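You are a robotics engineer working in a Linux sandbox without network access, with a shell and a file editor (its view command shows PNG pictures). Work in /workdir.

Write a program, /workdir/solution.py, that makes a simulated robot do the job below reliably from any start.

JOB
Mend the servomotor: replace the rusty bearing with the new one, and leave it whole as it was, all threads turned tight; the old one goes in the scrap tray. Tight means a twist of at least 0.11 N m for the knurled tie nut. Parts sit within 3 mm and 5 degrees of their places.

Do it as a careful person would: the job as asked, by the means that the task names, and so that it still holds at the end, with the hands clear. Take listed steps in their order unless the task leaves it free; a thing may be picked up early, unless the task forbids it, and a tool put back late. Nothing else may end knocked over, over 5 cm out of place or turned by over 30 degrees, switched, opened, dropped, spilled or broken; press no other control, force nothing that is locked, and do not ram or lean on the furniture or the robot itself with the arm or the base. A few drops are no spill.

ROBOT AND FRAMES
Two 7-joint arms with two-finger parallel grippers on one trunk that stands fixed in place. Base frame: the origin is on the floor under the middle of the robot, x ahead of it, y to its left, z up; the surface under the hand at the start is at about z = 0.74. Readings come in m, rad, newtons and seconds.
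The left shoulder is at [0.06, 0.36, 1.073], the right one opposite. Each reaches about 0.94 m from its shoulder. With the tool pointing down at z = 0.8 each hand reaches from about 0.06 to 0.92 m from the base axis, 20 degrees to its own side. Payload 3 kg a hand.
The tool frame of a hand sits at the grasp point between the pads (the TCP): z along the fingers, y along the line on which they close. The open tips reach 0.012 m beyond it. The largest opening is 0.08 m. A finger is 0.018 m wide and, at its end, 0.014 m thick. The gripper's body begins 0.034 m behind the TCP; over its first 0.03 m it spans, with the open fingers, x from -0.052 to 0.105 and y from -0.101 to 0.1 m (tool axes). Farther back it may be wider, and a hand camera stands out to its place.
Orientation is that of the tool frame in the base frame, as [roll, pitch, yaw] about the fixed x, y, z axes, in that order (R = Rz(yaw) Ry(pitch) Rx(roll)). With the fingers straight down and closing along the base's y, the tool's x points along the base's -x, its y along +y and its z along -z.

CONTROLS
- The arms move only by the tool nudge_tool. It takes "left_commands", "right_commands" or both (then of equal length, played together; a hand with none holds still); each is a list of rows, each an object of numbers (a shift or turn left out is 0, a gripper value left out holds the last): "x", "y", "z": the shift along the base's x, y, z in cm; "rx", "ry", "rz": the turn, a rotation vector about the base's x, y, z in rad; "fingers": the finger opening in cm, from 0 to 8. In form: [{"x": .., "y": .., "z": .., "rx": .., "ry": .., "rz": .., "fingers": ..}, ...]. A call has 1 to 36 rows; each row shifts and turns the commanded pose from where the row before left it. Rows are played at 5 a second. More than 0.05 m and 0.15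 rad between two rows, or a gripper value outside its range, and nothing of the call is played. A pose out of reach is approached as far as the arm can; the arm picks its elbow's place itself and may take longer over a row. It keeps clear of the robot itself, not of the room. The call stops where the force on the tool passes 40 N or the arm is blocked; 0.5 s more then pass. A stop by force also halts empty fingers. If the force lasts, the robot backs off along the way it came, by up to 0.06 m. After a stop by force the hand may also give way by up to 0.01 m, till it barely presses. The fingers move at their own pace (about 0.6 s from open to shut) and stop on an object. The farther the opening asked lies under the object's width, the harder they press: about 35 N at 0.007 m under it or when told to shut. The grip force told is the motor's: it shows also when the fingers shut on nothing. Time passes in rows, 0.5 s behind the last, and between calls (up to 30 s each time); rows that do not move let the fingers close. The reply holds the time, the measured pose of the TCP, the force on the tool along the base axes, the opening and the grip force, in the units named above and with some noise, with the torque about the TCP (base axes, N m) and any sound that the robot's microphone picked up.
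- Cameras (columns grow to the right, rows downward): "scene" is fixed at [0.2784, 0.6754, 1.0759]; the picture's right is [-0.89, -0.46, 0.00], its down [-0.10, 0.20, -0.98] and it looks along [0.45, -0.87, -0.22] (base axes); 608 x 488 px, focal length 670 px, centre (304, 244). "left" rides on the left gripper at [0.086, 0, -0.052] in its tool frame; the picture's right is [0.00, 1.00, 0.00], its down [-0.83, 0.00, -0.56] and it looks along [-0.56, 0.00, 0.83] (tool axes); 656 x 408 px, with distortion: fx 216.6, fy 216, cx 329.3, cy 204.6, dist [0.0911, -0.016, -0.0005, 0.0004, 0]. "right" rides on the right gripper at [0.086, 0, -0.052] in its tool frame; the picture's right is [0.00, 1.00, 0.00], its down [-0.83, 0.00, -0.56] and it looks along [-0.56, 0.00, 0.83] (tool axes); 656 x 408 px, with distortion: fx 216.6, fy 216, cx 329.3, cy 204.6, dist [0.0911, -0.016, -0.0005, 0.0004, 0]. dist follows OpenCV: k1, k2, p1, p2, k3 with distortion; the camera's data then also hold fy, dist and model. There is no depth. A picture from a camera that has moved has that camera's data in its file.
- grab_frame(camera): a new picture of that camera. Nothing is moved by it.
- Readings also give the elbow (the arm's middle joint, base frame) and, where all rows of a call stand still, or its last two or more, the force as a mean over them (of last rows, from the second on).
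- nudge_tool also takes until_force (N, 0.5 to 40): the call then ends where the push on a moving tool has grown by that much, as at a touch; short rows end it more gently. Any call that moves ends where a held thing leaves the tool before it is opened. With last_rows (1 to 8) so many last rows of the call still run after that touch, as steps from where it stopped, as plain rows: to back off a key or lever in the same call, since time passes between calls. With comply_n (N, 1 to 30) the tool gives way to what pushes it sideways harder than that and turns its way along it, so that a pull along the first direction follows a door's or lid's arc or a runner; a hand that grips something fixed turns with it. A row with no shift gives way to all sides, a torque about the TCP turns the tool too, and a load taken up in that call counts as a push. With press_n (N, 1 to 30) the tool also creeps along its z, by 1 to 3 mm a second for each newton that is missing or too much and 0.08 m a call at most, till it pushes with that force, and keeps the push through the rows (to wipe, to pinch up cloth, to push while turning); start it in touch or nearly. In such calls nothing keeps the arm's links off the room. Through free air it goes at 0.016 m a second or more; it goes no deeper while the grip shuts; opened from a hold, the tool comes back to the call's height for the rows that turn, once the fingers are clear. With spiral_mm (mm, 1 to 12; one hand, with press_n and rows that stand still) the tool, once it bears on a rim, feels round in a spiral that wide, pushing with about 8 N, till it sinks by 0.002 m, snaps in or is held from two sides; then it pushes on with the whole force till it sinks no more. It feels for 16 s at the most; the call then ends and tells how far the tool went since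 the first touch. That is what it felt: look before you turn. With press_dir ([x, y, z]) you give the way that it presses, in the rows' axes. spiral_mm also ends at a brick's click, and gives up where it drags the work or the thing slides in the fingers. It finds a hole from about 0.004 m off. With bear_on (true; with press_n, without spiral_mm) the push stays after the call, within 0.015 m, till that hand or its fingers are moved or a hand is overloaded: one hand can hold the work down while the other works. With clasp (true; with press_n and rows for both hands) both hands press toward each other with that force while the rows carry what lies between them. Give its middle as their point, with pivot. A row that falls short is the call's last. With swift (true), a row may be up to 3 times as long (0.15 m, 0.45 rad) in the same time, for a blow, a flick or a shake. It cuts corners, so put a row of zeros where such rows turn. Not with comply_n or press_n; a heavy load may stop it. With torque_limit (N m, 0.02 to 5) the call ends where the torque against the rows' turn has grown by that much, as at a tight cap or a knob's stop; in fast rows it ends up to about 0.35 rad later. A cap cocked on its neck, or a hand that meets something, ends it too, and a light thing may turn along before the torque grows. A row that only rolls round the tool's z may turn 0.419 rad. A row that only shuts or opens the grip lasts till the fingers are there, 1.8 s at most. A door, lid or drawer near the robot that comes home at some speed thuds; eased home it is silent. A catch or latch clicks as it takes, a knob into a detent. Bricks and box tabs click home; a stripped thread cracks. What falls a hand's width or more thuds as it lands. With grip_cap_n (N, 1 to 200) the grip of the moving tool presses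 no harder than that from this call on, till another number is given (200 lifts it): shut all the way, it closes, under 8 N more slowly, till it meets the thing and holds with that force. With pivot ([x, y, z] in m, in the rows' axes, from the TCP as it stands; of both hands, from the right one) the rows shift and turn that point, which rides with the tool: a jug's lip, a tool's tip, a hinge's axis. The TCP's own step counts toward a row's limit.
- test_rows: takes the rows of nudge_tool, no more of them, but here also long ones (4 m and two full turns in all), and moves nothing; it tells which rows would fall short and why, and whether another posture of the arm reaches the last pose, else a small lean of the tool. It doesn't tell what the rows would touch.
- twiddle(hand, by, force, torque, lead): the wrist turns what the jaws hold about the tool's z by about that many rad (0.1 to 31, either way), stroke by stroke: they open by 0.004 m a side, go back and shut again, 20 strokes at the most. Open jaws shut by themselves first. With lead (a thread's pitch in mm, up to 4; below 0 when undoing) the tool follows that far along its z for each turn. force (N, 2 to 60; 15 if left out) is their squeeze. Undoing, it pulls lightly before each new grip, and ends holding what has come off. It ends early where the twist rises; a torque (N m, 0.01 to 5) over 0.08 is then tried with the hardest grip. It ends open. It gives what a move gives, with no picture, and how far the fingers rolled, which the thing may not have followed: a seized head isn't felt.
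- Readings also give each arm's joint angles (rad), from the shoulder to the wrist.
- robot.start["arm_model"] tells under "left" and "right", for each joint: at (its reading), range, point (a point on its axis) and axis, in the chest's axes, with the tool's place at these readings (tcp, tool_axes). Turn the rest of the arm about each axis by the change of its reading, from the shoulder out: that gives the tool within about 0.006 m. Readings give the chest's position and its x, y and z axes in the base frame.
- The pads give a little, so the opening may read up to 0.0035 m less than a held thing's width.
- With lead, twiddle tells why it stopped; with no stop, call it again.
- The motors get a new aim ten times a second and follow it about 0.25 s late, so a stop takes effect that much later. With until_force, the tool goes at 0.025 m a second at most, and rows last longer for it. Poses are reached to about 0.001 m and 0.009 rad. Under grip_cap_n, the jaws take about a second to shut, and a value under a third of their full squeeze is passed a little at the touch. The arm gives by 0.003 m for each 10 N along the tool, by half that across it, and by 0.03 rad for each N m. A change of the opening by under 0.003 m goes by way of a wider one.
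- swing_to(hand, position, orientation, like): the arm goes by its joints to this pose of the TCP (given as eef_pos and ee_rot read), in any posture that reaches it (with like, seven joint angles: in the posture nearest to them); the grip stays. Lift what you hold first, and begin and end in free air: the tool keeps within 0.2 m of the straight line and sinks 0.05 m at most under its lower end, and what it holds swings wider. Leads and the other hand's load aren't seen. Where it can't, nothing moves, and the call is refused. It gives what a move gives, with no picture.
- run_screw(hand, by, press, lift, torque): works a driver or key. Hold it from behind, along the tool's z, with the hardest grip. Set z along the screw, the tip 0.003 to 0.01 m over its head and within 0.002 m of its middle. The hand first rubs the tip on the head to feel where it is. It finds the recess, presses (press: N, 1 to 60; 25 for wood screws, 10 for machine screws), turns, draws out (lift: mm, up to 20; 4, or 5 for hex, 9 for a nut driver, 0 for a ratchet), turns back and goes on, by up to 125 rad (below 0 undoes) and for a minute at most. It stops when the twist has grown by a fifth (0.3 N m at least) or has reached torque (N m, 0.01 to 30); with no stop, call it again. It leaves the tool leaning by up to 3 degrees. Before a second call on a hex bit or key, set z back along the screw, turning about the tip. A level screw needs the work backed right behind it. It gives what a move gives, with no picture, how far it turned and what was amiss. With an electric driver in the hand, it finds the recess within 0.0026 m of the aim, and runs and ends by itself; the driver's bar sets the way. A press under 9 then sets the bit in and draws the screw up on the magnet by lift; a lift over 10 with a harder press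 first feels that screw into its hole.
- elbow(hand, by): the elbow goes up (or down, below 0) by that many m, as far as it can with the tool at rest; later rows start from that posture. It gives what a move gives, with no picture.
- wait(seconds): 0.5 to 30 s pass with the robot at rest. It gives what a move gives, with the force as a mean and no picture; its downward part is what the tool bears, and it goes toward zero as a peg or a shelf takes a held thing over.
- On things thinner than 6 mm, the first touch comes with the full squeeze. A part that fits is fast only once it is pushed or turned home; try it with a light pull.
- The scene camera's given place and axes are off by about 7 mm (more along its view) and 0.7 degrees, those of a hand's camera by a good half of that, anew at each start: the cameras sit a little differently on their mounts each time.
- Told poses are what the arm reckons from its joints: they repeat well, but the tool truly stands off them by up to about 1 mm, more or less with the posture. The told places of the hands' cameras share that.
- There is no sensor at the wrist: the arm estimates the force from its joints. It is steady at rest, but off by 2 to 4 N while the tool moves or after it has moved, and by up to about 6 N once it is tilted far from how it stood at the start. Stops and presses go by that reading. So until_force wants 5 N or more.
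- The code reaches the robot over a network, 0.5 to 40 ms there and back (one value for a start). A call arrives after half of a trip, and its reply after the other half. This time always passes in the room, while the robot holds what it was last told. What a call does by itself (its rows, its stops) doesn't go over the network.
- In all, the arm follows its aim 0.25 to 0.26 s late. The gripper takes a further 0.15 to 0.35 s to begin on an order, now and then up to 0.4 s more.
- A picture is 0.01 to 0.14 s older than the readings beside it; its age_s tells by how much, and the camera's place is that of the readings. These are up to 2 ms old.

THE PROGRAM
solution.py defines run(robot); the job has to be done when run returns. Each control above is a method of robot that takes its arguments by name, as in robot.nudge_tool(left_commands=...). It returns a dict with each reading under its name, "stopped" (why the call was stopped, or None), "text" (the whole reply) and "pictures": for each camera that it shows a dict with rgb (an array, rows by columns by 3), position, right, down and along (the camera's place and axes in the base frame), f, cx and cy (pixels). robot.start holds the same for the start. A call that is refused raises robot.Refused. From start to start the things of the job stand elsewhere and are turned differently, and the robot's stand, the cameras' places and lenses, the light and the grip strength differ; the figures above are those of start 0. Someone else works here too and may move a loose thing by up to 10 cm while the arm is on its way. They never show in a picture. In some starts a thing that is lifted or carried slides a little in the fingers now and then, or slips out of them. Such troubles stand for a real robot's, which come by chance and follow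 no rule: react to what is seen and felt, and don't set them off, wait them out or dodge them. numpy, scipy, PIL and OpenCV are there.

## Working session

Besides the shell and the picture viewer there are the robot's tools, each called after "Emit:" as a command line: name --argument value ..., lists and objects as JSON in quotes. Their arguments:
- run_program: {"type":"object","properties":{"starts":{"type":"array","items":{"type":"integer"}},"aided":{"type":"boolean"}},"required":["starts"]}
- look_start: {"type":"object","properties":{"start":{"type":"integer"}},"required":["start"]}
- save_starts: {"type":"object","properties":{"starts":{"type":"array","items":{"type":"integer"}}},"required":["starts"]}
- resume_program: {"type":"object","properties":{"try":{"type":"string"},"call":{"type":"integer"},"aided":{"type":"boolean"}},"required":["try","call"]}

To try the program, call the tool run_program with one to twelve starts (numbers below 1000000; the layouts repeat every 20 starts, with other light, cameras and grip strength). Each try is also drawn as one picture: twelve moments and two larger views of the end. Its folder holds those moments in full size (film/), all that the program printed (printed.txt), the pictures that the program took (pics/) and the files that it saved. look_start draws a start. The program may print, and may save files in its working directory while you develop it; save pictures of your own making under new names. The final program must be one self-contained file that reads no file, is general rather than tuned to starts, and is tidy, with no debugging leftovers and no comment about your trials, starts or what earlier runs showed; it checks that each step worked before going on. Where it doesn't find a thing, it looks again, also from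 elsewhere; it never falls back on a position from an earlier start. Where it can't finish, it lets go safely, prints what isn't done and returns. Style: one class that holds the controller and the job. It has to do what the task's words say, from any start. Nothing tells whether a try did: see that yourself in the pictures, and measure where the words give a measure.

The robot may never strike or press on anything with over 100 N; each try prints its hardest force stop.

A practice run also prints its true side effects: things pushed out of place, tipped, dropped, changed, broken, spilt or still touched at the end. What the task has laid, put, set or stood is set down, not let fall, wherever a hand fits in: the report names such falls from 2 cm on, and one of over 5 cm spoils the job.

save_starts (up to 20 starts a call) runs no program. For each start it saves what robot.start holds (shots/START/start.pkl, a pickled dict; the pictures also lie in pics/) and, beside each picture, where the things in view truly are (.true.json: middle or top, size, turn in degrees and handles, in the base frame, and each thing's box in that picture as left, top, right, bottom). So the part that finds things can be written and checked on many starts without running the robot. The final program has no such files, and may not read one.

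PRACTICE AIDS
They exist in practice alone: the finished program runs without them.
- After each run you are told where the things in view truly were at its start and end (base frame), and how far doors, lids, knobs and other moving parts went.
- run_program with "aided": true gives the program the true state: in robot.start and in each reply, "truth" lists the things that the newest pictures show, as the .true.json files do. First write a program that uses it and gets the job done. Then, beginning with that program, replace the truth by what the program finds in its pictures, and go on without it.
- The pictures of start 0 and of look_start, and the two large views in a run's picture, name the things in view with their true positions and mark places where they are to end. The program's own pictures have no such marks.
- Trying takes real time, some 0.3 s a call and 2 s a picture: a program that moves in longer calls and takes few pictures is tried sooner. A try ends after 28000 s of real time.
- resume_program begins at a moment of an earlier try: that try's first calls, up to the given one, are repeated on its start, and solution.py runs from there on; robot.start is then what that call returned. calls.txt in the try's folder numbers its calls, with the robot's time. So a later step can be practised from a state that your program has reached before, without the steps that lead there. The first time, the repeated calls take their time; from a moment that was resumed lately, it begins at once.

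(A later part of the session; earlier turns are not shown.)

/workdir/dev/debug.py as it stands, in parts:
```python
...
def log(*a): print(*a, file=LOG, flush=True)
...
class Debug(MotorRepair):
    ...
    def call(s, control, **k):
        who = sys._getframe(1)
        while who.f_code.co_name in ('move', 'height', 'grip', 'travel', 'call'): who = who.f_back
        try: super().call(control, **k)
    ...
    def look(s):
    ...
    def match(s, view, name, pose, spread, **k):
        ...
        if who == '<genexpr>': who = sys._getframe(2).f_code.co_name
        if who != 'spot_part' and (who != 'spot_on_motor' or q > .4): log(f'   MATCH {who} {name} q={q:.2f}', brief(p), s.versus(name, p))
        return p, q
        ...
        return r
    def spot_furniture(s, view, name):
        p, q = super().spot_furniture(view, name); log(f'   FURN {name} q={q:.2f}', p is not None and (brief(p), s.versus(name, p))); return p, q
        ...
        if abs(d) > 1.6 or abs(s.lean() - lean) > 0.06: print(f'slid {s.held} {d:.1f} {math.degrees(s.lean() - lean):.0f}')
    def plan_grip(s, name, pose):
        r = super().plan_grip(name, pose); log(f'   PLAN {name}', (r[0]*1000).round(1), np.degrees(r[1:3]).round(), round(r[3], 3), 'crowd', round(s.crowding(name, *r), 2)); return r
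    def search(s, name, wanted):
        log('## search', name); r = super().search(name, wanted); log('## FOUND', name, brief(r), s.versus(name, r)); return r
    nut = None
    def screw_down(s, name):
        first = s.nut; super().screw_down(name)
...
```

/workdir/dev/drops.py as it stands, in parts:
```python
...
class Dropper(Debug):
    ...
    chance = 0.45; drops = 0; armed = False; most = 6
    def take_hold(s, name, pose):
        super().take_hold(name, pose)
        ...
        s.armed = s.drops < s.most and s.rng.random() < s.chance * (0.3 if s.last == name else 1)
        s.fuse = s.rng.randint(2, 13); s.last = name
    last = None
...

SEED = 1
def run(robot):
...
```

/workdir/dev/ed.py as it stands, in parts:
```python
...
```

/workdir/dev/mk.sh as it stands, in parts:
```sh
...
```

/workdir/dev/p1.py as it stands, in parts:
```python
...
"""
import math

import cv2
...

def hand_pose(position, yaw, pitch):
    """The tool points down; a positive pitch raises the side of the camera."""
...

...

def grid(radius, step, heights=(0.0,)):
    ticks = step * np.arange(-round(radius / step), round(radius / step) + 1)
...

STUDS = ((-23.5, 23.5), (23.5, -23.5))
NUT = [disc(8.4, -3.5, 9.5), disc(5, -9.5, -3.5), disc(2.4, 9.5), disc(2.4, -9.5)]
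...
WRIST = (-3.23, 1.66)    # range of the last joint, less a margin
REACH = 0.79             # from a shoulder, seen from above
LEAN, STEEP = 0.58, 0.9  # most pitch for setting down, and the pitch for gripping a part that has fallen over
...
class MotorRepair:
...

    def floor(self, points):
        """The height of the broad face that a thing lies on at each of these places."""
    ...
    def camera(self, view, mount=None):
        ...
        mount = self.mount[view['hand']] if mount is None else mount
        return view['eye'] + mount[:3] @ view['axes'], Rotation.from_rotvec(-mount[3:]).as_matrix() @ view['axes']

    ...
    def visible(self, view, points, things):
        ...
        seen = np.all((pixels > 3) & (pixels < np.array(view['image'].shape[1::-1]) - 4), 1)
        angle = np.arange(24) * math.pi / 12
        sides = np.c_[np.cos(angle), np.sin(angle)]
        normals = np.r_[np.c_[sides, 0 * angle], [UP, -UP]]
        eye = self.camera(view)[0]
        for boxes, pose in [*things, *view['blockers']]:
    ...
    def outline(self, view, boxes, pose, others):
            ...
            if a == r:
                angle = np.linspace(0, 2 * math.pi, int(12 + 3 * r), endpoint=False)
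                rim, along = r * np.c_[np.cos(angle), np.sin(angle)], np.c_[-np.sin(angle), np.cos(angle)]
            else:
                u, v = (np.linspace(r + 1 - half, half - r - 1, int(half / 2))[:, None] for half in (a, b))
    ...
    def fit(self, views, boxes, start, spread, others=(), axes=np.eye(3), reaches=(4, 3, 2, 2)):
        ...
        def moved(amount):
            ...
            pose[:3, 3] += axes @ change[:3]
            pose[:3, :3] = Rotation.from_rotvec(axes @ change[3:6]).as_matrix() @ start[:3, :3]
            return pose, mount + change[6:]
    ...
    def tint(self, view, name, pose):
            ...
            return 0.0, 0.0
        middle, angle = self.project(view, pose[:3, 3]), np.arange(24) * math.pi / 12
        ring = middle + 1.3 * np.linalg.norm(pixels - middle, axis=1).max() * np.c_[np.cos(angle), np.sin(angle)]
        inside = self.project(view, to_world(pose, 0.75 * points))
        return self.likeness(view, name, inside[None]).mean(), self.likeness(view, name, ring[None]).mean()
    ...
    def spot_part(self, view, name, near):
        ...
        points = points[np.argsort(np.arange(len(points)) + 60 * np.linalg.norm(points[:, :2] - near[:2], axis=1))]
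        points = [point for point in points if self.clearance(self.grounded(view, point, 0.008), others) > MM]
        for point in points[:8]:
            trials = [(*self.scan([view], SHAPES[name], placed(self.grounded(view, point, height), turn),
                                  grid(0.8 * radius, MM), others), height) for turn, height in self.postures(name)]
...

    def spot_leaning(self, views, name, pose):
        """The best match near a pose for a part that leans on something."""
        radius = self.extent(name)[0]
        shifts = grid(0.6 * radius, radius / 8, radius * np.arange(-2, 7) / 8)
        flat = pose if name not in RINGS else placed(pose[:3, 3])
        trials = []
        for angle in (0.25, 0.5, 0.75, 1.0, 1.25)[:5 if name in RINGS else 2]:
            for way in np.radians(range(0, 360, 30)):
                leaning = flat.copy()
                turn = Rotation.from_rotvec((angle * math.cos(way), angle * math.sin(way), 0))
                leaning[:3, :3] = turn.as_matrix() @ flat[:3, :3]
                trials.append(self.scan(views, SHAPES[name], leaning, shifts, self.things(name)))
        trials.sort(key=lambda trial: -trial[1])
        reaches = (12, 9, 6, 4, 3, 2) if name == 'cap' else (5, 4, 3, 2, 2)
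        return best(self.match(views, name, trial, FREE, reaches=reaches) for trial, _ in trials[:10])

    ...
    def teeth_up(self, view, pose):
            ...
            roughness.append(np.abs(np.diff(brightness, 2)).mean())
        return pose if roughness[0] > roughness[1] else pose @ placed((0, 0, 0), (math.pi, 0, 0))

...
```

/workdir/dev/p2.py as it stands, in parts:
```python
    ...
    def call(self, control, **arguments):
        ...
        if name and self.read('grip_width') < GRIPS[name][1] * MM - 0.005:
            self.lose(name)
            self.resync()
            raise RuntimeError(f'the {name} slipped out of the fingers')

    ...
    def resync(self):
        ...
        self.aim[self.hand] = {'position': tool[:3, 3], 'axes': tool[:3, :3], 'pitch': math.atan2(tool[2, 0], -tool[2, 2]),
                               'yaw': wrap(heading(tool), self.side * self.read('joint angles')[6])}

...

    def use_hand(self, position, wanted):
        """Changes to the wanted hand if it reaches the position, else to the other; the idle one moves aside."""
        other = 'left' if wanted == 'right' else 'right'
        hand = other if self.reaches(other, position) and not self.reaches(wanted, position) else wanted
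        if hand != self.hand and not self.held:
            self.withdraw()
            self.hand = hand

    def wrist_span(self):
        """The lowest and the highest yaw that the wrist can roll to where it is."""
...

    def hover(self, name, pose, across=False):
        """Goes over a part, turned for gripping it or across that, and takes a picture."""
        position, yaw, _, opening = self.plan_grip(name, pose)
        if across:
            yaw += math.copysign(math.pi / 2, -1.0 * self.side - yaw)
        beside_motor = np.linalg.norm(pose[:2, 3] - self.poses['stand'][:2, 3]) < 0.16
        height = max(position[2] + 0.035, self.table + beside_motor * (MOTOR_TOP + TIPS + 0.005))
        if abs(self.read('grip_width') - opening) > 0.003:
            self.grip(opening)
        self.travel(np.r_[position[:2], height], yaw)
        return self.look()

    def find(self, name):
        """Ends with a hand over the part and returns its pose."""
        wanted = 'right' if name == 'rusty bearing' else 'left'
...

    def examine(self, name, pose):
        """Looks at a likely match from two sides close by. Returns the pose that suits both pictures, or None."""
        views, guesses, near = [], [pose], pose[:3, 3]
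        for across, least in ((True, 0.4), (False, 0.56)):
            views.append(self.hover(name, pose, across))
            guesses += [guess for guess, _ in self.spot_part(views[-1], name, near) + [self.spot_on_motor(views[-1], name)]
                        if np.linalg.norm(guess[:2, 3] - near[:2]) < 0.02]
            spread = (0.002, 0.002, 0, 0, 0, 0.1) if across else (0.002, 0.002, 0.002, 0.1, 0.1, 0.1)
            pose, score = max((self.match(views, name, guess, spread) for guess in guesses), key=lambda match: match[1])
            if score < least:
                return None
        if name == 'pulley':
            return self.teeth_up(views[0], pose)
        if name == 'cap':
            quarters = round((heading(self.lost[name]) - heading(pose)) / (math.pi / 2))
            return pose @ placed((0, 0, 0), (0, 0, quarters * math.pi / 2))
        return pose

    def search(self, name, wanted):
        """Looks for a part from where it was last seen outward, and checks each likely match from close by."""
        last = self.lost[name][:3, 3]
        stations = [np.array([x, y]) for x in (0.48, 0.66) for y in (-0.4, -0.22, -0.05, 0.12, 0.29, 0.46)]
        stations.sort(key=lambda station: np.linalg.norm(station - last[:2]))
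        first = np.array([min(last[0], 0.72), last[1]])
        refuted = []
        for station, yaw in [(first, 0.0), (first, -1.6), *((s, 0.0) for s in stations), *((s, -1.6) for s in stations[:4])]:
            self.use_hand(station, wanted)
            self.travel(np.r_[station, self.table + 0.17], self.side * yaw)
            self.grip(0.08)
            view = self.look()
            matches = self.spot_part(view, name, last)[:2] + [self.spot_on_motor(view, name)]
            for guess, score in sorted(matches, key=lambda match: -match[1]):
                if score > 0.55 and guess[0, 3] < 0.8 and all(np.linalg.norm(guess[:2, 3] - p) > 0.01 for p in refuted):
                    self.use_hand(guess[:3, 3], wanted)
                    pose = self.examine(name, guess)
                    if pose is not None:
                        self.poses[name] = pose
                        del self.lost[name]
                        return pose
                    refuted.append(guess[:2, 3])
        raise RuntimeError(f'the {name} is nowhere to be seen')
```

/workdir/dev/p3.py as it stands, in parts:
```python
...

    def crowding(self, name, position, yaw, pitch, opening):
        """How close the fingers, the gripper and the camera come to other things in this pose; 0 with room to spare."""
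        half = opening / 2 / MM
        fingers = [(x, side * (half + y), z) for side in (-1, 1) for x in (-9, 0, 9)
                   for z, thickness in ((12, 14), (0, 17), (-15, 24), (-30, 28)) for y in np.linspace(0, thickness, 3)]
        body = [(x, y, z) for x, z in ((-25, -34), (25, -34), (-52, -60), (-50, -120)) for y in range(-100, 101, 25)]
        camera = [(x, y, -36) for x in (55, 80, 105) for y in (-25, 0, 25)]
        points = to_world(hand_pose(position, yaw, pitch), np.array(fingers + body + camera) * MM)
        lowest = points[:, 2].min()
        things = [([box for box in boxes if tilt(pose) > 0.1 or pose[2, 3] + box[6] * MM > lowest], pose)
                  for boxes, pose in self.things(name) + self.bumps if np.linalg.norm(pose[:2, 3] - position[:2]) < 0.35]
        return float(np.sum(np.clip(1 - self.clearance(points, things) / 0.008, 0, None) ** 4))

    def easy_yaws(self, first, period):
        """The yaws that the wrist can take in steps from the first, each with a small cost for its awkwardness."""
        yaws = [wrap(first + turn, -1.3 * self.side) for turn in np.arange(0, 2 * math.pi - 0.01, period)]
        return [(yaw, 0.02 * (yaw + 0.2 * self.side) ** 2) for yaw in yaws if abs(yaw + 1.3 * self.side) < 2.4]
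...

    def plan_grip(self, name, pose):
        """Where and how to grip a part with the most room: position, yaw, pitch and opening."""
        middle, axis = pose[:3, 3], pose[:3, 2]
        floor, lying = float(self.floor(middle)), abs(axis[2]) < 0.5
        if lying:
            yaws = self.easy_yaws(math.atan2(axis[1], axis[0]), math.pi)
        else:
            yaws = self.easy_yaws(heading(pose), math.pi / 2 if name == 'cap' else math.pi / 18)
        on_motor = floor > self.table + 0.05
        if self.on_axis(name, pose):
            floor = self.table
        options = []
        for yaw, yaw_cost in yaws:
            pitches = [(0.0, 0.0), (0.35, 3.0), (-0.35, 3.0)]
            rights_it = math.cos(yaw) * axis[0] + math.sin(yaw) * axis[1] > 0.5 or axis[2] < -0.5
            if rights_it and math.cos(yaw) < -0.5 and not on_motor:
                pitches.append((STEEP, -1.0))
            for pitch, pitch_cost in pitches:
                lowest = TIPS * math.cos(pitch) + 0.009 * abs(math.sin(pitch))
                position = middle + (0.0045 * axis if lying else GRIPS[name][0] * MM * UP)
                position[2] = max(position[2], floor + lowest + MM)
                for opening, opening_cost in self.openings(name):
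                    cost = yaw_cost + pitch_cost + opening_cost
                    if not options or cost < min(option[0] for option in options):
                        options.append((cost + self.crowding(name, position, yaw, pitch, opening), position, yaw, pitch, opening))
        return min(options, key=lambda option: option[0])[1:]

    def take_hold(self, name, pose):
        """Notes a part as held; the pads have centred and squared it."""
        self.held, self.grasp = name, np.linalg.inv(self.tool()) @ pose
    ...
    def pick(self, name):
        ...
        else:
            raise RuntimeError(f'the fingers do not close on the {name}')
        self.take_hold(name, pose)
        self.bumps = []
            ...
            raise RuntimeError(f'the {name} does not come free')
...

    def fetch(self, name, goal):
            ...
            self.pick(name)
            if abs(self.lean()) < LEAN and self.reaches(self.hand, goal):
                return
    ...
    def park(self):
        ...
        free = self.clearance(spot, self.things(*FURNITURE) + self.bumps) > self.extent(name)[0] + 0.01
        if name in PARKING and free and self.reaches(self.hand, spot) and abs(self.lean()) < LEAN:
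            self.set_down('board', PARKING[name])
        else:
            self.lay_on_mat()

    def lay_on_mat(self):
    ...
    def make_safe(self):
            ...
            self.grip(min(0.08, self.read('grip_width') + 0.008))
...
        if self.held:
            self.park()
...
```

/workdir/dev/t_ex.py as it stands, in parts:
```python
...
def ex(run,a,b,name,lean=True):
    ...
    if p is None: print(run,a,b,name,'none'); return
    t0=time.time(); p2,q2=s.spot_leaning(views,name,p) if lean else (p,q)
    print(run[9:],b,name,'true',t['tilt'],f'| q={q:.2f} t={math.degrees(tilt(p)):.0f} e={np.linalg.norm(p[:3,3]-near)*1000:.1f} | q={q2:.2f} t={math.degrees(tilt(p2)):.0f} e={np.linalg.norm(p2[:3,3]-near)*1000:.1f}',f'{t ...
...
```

```bash
cd /workdir && python - <<'E'
exec(open('/workdir/dev/ed.py').read())
swap(p1,'spot_leaning','spot_on_motor','''    def spot_leaning(self, views, name, pose):
        """The best match near a pose for a part that leans on something, either way up."""
        radius, trials = self.extent(name)[0], []
        shifts = grid(0.6 * radius, radius / 8, radius * np.arange(-2, 7) / 8)
        starts = [np.eye(3)] if name in RINGS else [pose[:3, :3], (pose @ OVER)[:3, :3]]
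        angles = np.arange(0.25, 1.3 if name in RINGS else 0.6, 0.25)
        for start, angle, way in itertools.product(starts, angles, np.radians(range(0, 360, 30))):
            leaning = placed(pose[:3, 3])
            leaning[:3, :3] = turned((angle * math.cos(way), angle * math.sin(way), 0)) @ start
            trials.append(self.scan(views, SHAPES[name], leaning, shifts, self.things(name)))
        trials.sort(key=lambda trial: -trial[1])
        reaches = (12, 9, 6, 4, 3, 2) if name == 'cap' else (5, 4, 3, 2, 2)
        return best(self.match(views, name, trial, FREE, reaches=reaches) for trial, _ in trials[:14])

''')
sub(p1,'import math\n','import itertools\nimport math\n')
sub(p1,'''def hand_pose(''','''def turned(vector):
    return Rotation.from_rotvec(vector).as_matrix()


def hand_pose(''')
sub(p1,'''STUDS = ((''','''OVER = placed(0, (math.pi, 0, 0))
STUDS = ((''')
sub(p1,"pose @ placed((0, 0, 0), (math.pi, 0, 0))","pose @ OVER")
sub(p1,"Rotation.from_rotvec(-mount[3:]).as_matrix()","turned(-mount[3:])")
sub(p1,"Rotation.from_rotvec(axes @ change[3:6]).as_matrix()","turned(axes @ change[3:6])")
sub(p1,'''REACH = 0.79 ''','''EASY = [0, 0, 0, 2.2, 0, 1.0, 0]  # joint angles with the elbow up and the shoulder untwisted
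REACH = 0.79 ''')
sub(p1,'''    def floor(self, points):''','''    def back(self):
        """How far ahead the furniture reaches; behind that there may be tall things."""
        return max(self.poses[name][0, 3] + SHAPES[name][0][2] * MM for name in FURNITURE if name in self.poses) + 0.03

    def safe_level(self, places, pitch):
        """The least height of the tool over these places: clear of all things, and low so that nothing falls far."""
        level = np.full(len(places), self.table + LOW)
        for name, pose in self.poses.items():
            top = pose[2, 3] + (MOTOR_TOP if name == 'stand' else 0 if name in FURNITURE else self.extent(name)[0])
            gap = np.linalg.norm(places[:, :2] - pose[:2, 3], axis=1) - 0.09 - 0.1 * (abs(pitch) > 0.1)
            level = np.maximum(level, top + HIGH - MOTOR_TOP - 0.6 * gap.clip(0))
        return level + 0.04 * max(0.0, -pitch)

    def floor(self, points):''')

sub(p2,"'yaw': wrap(heading(tool), self.side * self.read('joint angles')[6])}","'yaw': wrap(heading(tool), self.side * (self.read('joint angles')[6] - 1.2))}")
swap(p2,'move','height','''    def rows_to(self, position, yaw, pitch, pace, hop):
        """The rows that lead from the commanded pose to a new one, which becomes the commanded one."""
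        aim = self.aim[self.hand]
        shift, turn, nod, axes = position - aim['position'], yaw - aim['yaw'], pitch - aim['pitch'], aim['axes']
        skew = Rotation.from_matrix(axes @ hand_pose(0, aim['yaw'], aim['pitch'])[:3, :3].T).as_rotvec()
        only_rolls = np.abs([*shift[:2], *skew, pitch, nod]).max() < 1e-6 and abs(shift[2]) < 0.004
        angle = math.hypot(turn, nod) + np.linalg.norm(skew)
        count = max(1, math.ceil(np.linalg.norm(shift) / pace), math.ceil(angle / (0.41 if only_rolls else 0.14)))
        remains = np.linspace(1, 0, count + 1)
        path = position - np.outer(remains, shift)
        if hop:
            level = np.maximum(self.safe_level(path, aim['pitch']), self.safe_level(path, pitch))
            path[1:-1, 2] = np.maximum(path[:, 2], level)[1:-1]
        rows = []
        for left, step in zip(remains[1:], np.diff(path, axis=0)):
            before, axes = axes, turned(skew * left) @ hand_pose(0, yaw - turn * left, pitch - nod * left)[:3, :3]
            numbers = [*(100 * step), *Rotation.from_matrix(axes @ before.T).as_rotvec()]
            rows.append(dict(zip(('x', 'y', 'z', 'rx', 'ry', 'rz'), map(float, numbers))))
        self.aim[self.hand] = {'position': position, 'axes': axes, 'pitch': pitch, 'yaw': yaw}
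        return rows

    def move(self, position=None, yaw=None, pitch=None, pace=0.038, rest=0, hop=False, **options):
        """Moves in a line, or hops over what is in the way. Returns False where a touch that was asked for ended it."""
        aim, tool = self.aim[self.hand], self.tool()
        position = aim['position'] if position is None else np.array(position, float)
        yaw, pitch = aim['yaw'] if yaw is None else yaw, aim['pitch'] if pitch is None else pitch
        if Rotation.from_matrix(tool[:3, :3] @ aim['axes'].T).magnitude() > 0.02:
            self.resync()
        elif np.linalg.norm(tool[:3, 3] - aim['position']) > 0.002:
            aim['position'] = tool[:3, 3]
        rows = self.rows_to(position, yaw, pitch, pace, hop) + [{'z': 0}] * rest
        for first in range(0, len(rows), 36):
            self.call('nudge_tool', **{f'{self.hand}_commands': rows[first:first + 36]}, **options)
            if self.state['stopped'] and not options:
                self.resync()
                raise RuntimeError(f'the {self.hand} hand was stopped on its way')
            if self.state['stopped'] or 'press_n' in options:
                self.aim[self.hand]['position'] = np.r_[position[:2], self.read('eef_pos')[2]]
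            if self.state['stopped']:
                return False
        return True

''')
swap(p2,'travel','reaches','''    def rise(self, pitch=0.0, pace=0.038):
        """Goes straight up until the hand is clear of everything on the table, also with this pitch."""
        aim = self.aim[self.hand]
        level = max(self.safe_level(aim['position'][None], lean)[0] for lean in (pitch, aim['pitch']))
        if aim['position'][2] < level - 0.002:
            self.height(level, pace=pace)

    def travel(self, position, yaw, pitch=0.0):
        """Goes to a pose on a way that is clear of everything on the table."""
        aim = self.aim[self.hand]
        sideways = math.dist(aim['position'][:2], position[:2]) > 0.005
        if sideways or math.hypot(yaw - aim['yaw'], pitch - aim['pitch']) > 0.05:
            level = max(self.safe_level(position[None], lean)[0] for lean in (pitch, aim['pitch']))
            self.rise(pitch)
            self.move((*position[:2], max(level, position[2])), yaw, pitch, hop=True)
        self.move(position, yaw, pitch, rest=2)
        if np.linalg.norm(self.tool()[:3, 3] - position) > 0.01:
            raise RuntimeError(f'the {self.hand} hand does not reach that far')

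    def twisted(self):
        """Whether the shoulder has been wound round, as a far lean of the hand can leave it."""
        return abs(self.read('joint angles')[2]) > 1.0

    def withdraw(self):
        """Takes the hand up and aside, and unwinds the arm there."""
        twisted, position = self.twisted(), np.array([0.47, 0.4 * self.side, self.table + 0.27])
        self.travel(position, 0.0)
        if twisted and not self.held:
            self.call('swing_to', hand=self.hand, position=position.tolist(), orientation=[0, math.pi, 0], like=EASY)
            self.resync()

''')
swap(p2,'use_hand','wrist_span','''    def use_hand(self, position, wanted):
        """Changes to the wanted hand if it reaches the position, else to the other; the idle one moves aside."""
        other = 'left' if wanted == 'right' else 'right'
        hand = other if self.reaches(other, position) and not self.reaches(wanted, position) else wanted
        if hand != self.hand or self.twisted():
            self.withdraw()
            self.hand = hand

''')
swap(p2,'hover','find','''    def hover(self, name, pose, across=False):
        """Goes over a part, turned for gripping it or across that, and takes a picture."""
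        position, yaw, _, opening = self.plan_grip(name, pose)
        beside_motor = apart(pose, self.poses['stand']) < 0.16
        position[2] = max(position[2] + 0.035, self.table + beside_motor * (MOTOR_TOP + TIPS + 0.005))
        if across:
            yaw = min((self.crowding(name, position, yaw + turn, 0, opening) + abs(yaw + turn + self.side) / 4
                       - 1.5 * abs(turn), yaw + turn) for turn in (-1.6, -0.8, 0.8, 1.6))[1]
        if abs(self.read('grip_width') - opening) > 0.003:
            self.grip(opening)
        self.travel(position, yaw)
        return self.look()

''')
swap(p2,'examine',None,'''    def examine(self, name, pose):
        """Looks at a likely match from two sides close by. Returns the pose that suits both pictures, and its score."""
        views, guesses = [], [pose]
        for across in (True, False):
            views.append(self.hover(name, pose, across))
            matches = self.spot_part(views[-1], name, guesses[0][:3, 3]) + [self.spot_on_motor(views[-1], name)]
            guesses += [guess for guess, _ in matches if apart(guess, guesses[0]) < 0.02]
            pose, score = best(self.match(views, name, guess, LEVEL if across else FREE) for guess in guesses)
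            if score < 0.3:
                return pose, score
        leaning, leaning_score = self.spot_leaning(views, name, pose)
        pose, score = best([(pose, score), (leaning, leaning_score - 0.07)])
        if name == 'pulley':
            pose = self.teeth_up(views[0], pose)
        elif name == 'cap':
            quarters = round((heading(self.lost[name]) - heading(pose)) / (math.pi / 2))
            pose = pose @ placed(0, (0, 0, quarters * math.pi / 2))
        elif name in RINGS and pose[:3, 2] @ (-0.4, 0, 1) < 0:
            pose = pose @ OVER
        return pose, score

    def sightings(self, name, wanted):
        """Yields the matches for a lost part, view by view, from where it was last seen outward."""
        last = self.lost[name]
        if last[2, 3] < self.table + 0.04:
            yield [(last, 1.0)]
        first = np.array([min(last[0, 3], self.back() - 0.05), last[1, 3]])
        stations = [np.array([x, y]) for x in (0.48, 0.66) for y in (-0.4, -0.22, -0.05, 0.12, 0.29, 0.46)]
        stations.sort(key=lambda station: math.dist(station, first))
        for station, yaw in [(first, 0.0), (first, -1.6), *((station, 0.0) for station in stations),
                             *((station, -1.6) for station in stations[:5])]:
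            self.use_hand(station, wanted)
            self.travel(np.r_[station, self.table + 0.17], self.side * yaw)
            self.grip(0.08)
            view = self.look()
            matches = self.spot_part(view, name, last[:3, 3])[:3] + [self.spot_on_motor(view, name)]
            yield sorted(matches, key=lambda match: -match[1])

    def search(self, name, wanted):
        """Adds up what speaks for each place, and examines those where the part is likely to be."""
        clues = []
        for matches in self.sightings(name, wanted):
            clues += [(guess, score - 0.3) for guess, score in matches if score > 0.3]
            for guess, _ in matches:
                weight = sum(share for place, share in clues if apart(place, guess) < 0.015)
                if weight > 0.25 and any(self.reaches(hand, guess[:3, 3]) for hand in self.mount):
                    self.use_hand(guess[:3, 3], wanted)
                    pose, score = self.examine(name, guess)
                    if score > 0.57:
                        self.poses[name] = pose
                        del self.lost[name]
                        return pose
                    clues.append((guess, -weight - 0.3))
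        raise RuntimeError(f'the {name} is nowhere to be seen')
''')
sub(p1,'''        points = [point for point in points if self.clearance(self.grounded(view, point, 0.008), others) > MM]
''','''        points = [point for point in points if self.clearance(self.grounded(view, point, 0.008), others) > MM
                  and (point[0] < self.back() - 0.03 or self.on_mat(view, point, 2.2 * radius))]
''')
sub(p1,'''    def spot_furniture(''','''    def on_mat(self, view, point, radius):
        """Whether the picture shows mostly mat round a point, which it does not round things in print."""
        ring = np.c_[circle(24) * radius + point[:2], np.full(24, self.table)]
        colour = cv2.remap(view['colour'], self.project(view, ring[None]).astype(np.float32), None, cv2.INTER_LINEAR)
        return np.mean(np.linalg.norm(colour * (1, 1, 0.1), axis=-1) < 0.12) > 0.55

    def spot_furniture(''')
sub(p1,'''def grid(''','''def circle(count):
    angle = np.arange(count) * 2 * math.pi / count
    return np.c_[np.cos(angle), np.sin(angle)]


def grid(''')
sub(p1,'''        angle = np.arange(24) * math.pi / 12
        sides = np.c_[np.cos(angle), np.sin(angle)]
        normals = np.r_[np.c_[sides, 0 * angle], [UP, -UP]]
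''','''        sides = circle(24)
        normals = np.r_[np.c_[sides, np.zeros(24)], [UP, -UP]]
''')
sub(p1,'''                angle = np.linspace(0, 2 * math.pi, int(12 + 3 * r), endpoint=False)
                rim, along = r * np.c_[np.cos(angle), np.sin(angle)], np.c_[-np.sin(angle), np.cos(angle)]
''','''                rim = r * circle(int(12 + 3 * r))
                along = rim[:, ::-1] * (-1, 1) / r
''')
sub(p1,'''        middle, angle = self.project(view, pose[:3, 3]), np.arange(24) * math.pi / 12
        ring = middle + 1.3 * np.linalg.norm(pixels - middle, axis=1).max() * np.c_[np.cos(angle), np.sin(angle)]
''','''        middle = self.project(view, pose[:3, 3])
        ring = middle + 1.3 * np.linalg.norm(pixels - middle, axis=1).max() * circle(24)
''')

swap(p3,'crowding','easy_yaws','''    def crowding(self, name, position, yaw, pitch, opening):
        """How close the fingers, the gripper and the camera come to other things in a pose; 0 with room to spare."""
        half = opening / 2 / MM
        fingers = [(x, side * (half + y), z) for side in (-1, 1) for x in (-9, 0, 9)
                   for z, thick in ((12, 14), (0, 17), (-15, 24), (-30, 28)) for y in (0, thick / 2, thick)]
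        body = [(x, y, z) for x, z in ((-25, -34), (25, -34), (-52, -44), (-50, -100), (-50, -160))
                for y in range(-100, 101, 25)]
        camera = [(x, y, z) for x, z in ((55, -36), (76, -38), (97, -48)) for y in (-25, 0, 25)]
        points = to_world(hand_pose(position, yaw, pitch), np.array(fingers + body + camera) * MM)
        lowest = points[:, 2].min()
        things = [([box for box in boxes if tilt(pose) > 0.1 or pose[2, 3] + box[6] * MM > lowest], pose)
                  for boxes, pose in self.things(name) + self.bumps if math.dist(pose[:2, 3], position[:2]) < 0.35]
        behind = np.max(points[:, 0] - 0.35 * (points[:, 2] - self.table)) - self.back()
        return np.sum(np.clip(1 - self.clearance(points, things) / 0.008, 0, None) ** 4) + 50 * max(0, behind)

''')
swap(p3,'plan_grip','take_hold','''    def plan_grip(self, name, pose):
        """The grip with the most room and the fewest regrips to follow: position, yaw, pitch and opening."""
        axis, lying = pose[:3, 2], abs(pose[2, 2]) < 0.6
        middle = pose[:3, 3] + (0.0045 * axis if lying else GRIPS[name][0] * MM * UP)
        first = heading(pose) if name == 'cap' and not lying else math.atan2(axis[1], axis[0])
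        on_motor = self.floor(middle) > self.table + 0.05
        options = []
        for yaw, yaw_cost in self.easy_yaws(first, math.pi / 2 if name == 'cap' else math.pi / 18):
            along, across = to_local(placed(0, (0, 0, yaw)), axis)[:2]
            steep = [STEEP] if math.cos(yaw) < -0.5 and not on_motor else []
            for pitch, offset, (opening, opening_cost) in itertools.product(
                    [0.0, 0.35, -0.35, *steep], (0.0, 0.005, -0.005), self.openings(name)):
                lean = abs(wrap(pitch - math.atan2(along, axis[2])))
                regrips = sum(lean > limit for limit in (UPRIGHT, math.pi / 4, 3 * math.pi / 4))
                cost = yaw_cost + opening_cost + 100 * across ** 2 + 2 * regrips + bool(pitch) + 2 * bool(offset)
                position = middle + offset * np.array([math.cos(yaw), math.sin(yaw), 0])
                if not self.on_axis(name, pose):
                    lowest = TIPS * math.cos(pitch) + 0.009 * abs(math.sin(pitch))
                    position[2] = max(position[2], self.floor(position) + lowest + MM)
                    cost += 2000 * max(0, position[2] - pose[2, 3] - GRIPS[name][0] * MM - 0.004)
                options.append((cost, position, yaw, pitch, opening))
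        options.sort(key=lambda option: option[0])
        choice = (math.inf,)
        for cost, *grip in options:
            if cost < choice[0]:
                choice = min(choice, (cost + self.crowding(name, *grip), *grip), key=lambda option: option[0])
        return choice[1:]

''')
sub(p3,'''        self.height(max(z + 0.02, self.table + HIGH), pace=0.015 if z > self.table + 0.06 else 0.03)
''','''        self.rise(pace=0.015)
''')
sub(p3,'''            if abs(self.lean()) < LEAN and self.reaches(self.hand, goal):''','''            if abs(self.lean()) < UPRIGHT and self.reaches(self.hand, goal):''')
sub(p3,'''        if name in PARKING and free and self.reaches(self.hand, spot) and abs(self.lean()) < LEAN:
            self.set_down('board', PARKING[name])
        else:
            self.lay_on_mat()
''','''        if name in PARKING and free and self.reaches(self.hand, spot) and abs(self.lean()) < UPRIGHT:
            self.set_down('board', PARKING[name])
        else:
            self.lay_on_mat()
            self.find(name)
''')
sub(p3,'''        if self.aim[self.hand]['position'][2] < self.table + HIGH:
            self.height(self.table + HIGH, pace=0.02)
''','''        self.rise(pace=0.02)
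''')
sub(p3,'''            raise RuntimeError(f'the fingers do not close on the {name}')
''','''            self.lose(name)
            raise RuntimeError(f'the fingers do not close on the {name}')
''')
sub(dbg,'''    nut = None
''','''    def examine(s, name, pose):
        p, q = super().examine(name, pose); log(f'## EXAM {name} q={q:.2f}', brief(p), s.versus(name, p)); return p, q
    nut = None
''')
sub(dbg,"('move', 'height', 'grip', 'travel', 'call')","('move', 'height', 'grip', 'travel', 'call', 'rise')")
sub(dbg,"if who != 'spot_part' and","if who == 'best': who = sys._getframe(3).f_code.co_name\n        if who not in ('spot_part', 'spot_leaning') and")
E
sed -i "s/        if l.startswith('## FOUND').*/        if l.startswith('## EXAM'): print(f'    L{i} {look} n={n}',re.sub(r'\\\\s+',' ',l[8:].strip()).replace('true ',''))/" dev/sum.py; cat dev/sum.py | tail -3
sed -i 's/^SEED = 1/SEED = 2/; s/s.fuse = s.rng.randint(2, 13)/s.fuse = s.rng.randint(1, 13)/' dev/drops.py; dev/mk.sh dev/debug.py dev/drops.py; python dev/t_ex.py | head -4
```

```text
        if l.startswith('## DROP'): print(f' L{i} {look}',l[3:].strip())
        if l.startswith('## EXAM'): print(f'    L{i} {look} n={n}',re.sub(r'\s+',' ',l[8:].strip()).replace('true ',''))
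        if l.startswith('## TROUBLE') and 'slipped' not in l: print(f'    L{i} {look} !!',l[11:].strip())
1317 solution.py
19 38 new bearing true 150 | q=0.55 t=88 e=6.4 | q=0.73 t=29 e=1.2 2.0s
14 41 new bearing true 90 | q=0.62 t=90 e=1.6 | q=0.69 t=81 e=2.7 1.6s
2 42 cap true 157 | q=0.47 t=178 e=13.3 | q=0.89 t=157 e=0.8 2.0s
12 49 cap true 16 | q=0.57 t=176 e=6.6 | q=0.84 t=16 e=0.9 2.0sTraceback (most recent call last):
  File "/workdir/dev/t_ex.py", line 19, in <module>
    for a in list(pairs(sorted(glob.glob('runs/020_start*'))))[::3]: ex(*a)
                                                                     ~~^^^^
  File "/workdir/dev/t_ex.py", line 16, in ex
    print(run[9:],b,name,'true',t['tilt'],f'| q={q:.2f} t={math.degrees(tilt(p)):.0f} e={np.linalg.norm(p[:3,3]-near)*1000:.1f} | q={q2:.2f} t={math.degrees(tilt(p2)):.0f} e={np.linalg.norm(p2[:3,3]-near)*1000:.1f}',f'{time.time()-t0:.1f}s',flush=True)
    ~~~~~^^^^^^^^^^^^^^^^^^^^^^^^^^^^^^^^^^^^^^^^^^^^^^^^^^^^^^^^^^^^^^^^^^^^^^^^^^^^^^^^^^^^^^^^^^^^^^^^^^^^^^^^^^^^^^^^^^^^^^^^^^^^^^^^^^^^^^^^^^^^^^^^^^^^^^^^^^^^^^^^^^^^^^^^^^^^^^^^^^^^^^^^^^^^^^^^^^^^^^^^^^^^^^^^^^^^^^^^^^^^^^^^^^^^^^^^^^^^^^^^^^^
BrokenPipeError: [Errno 32] Broken pipe
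Exception ignored on flushing sys.stdout:
BrokenPipeError: [Errno 32] Broken pipe
```

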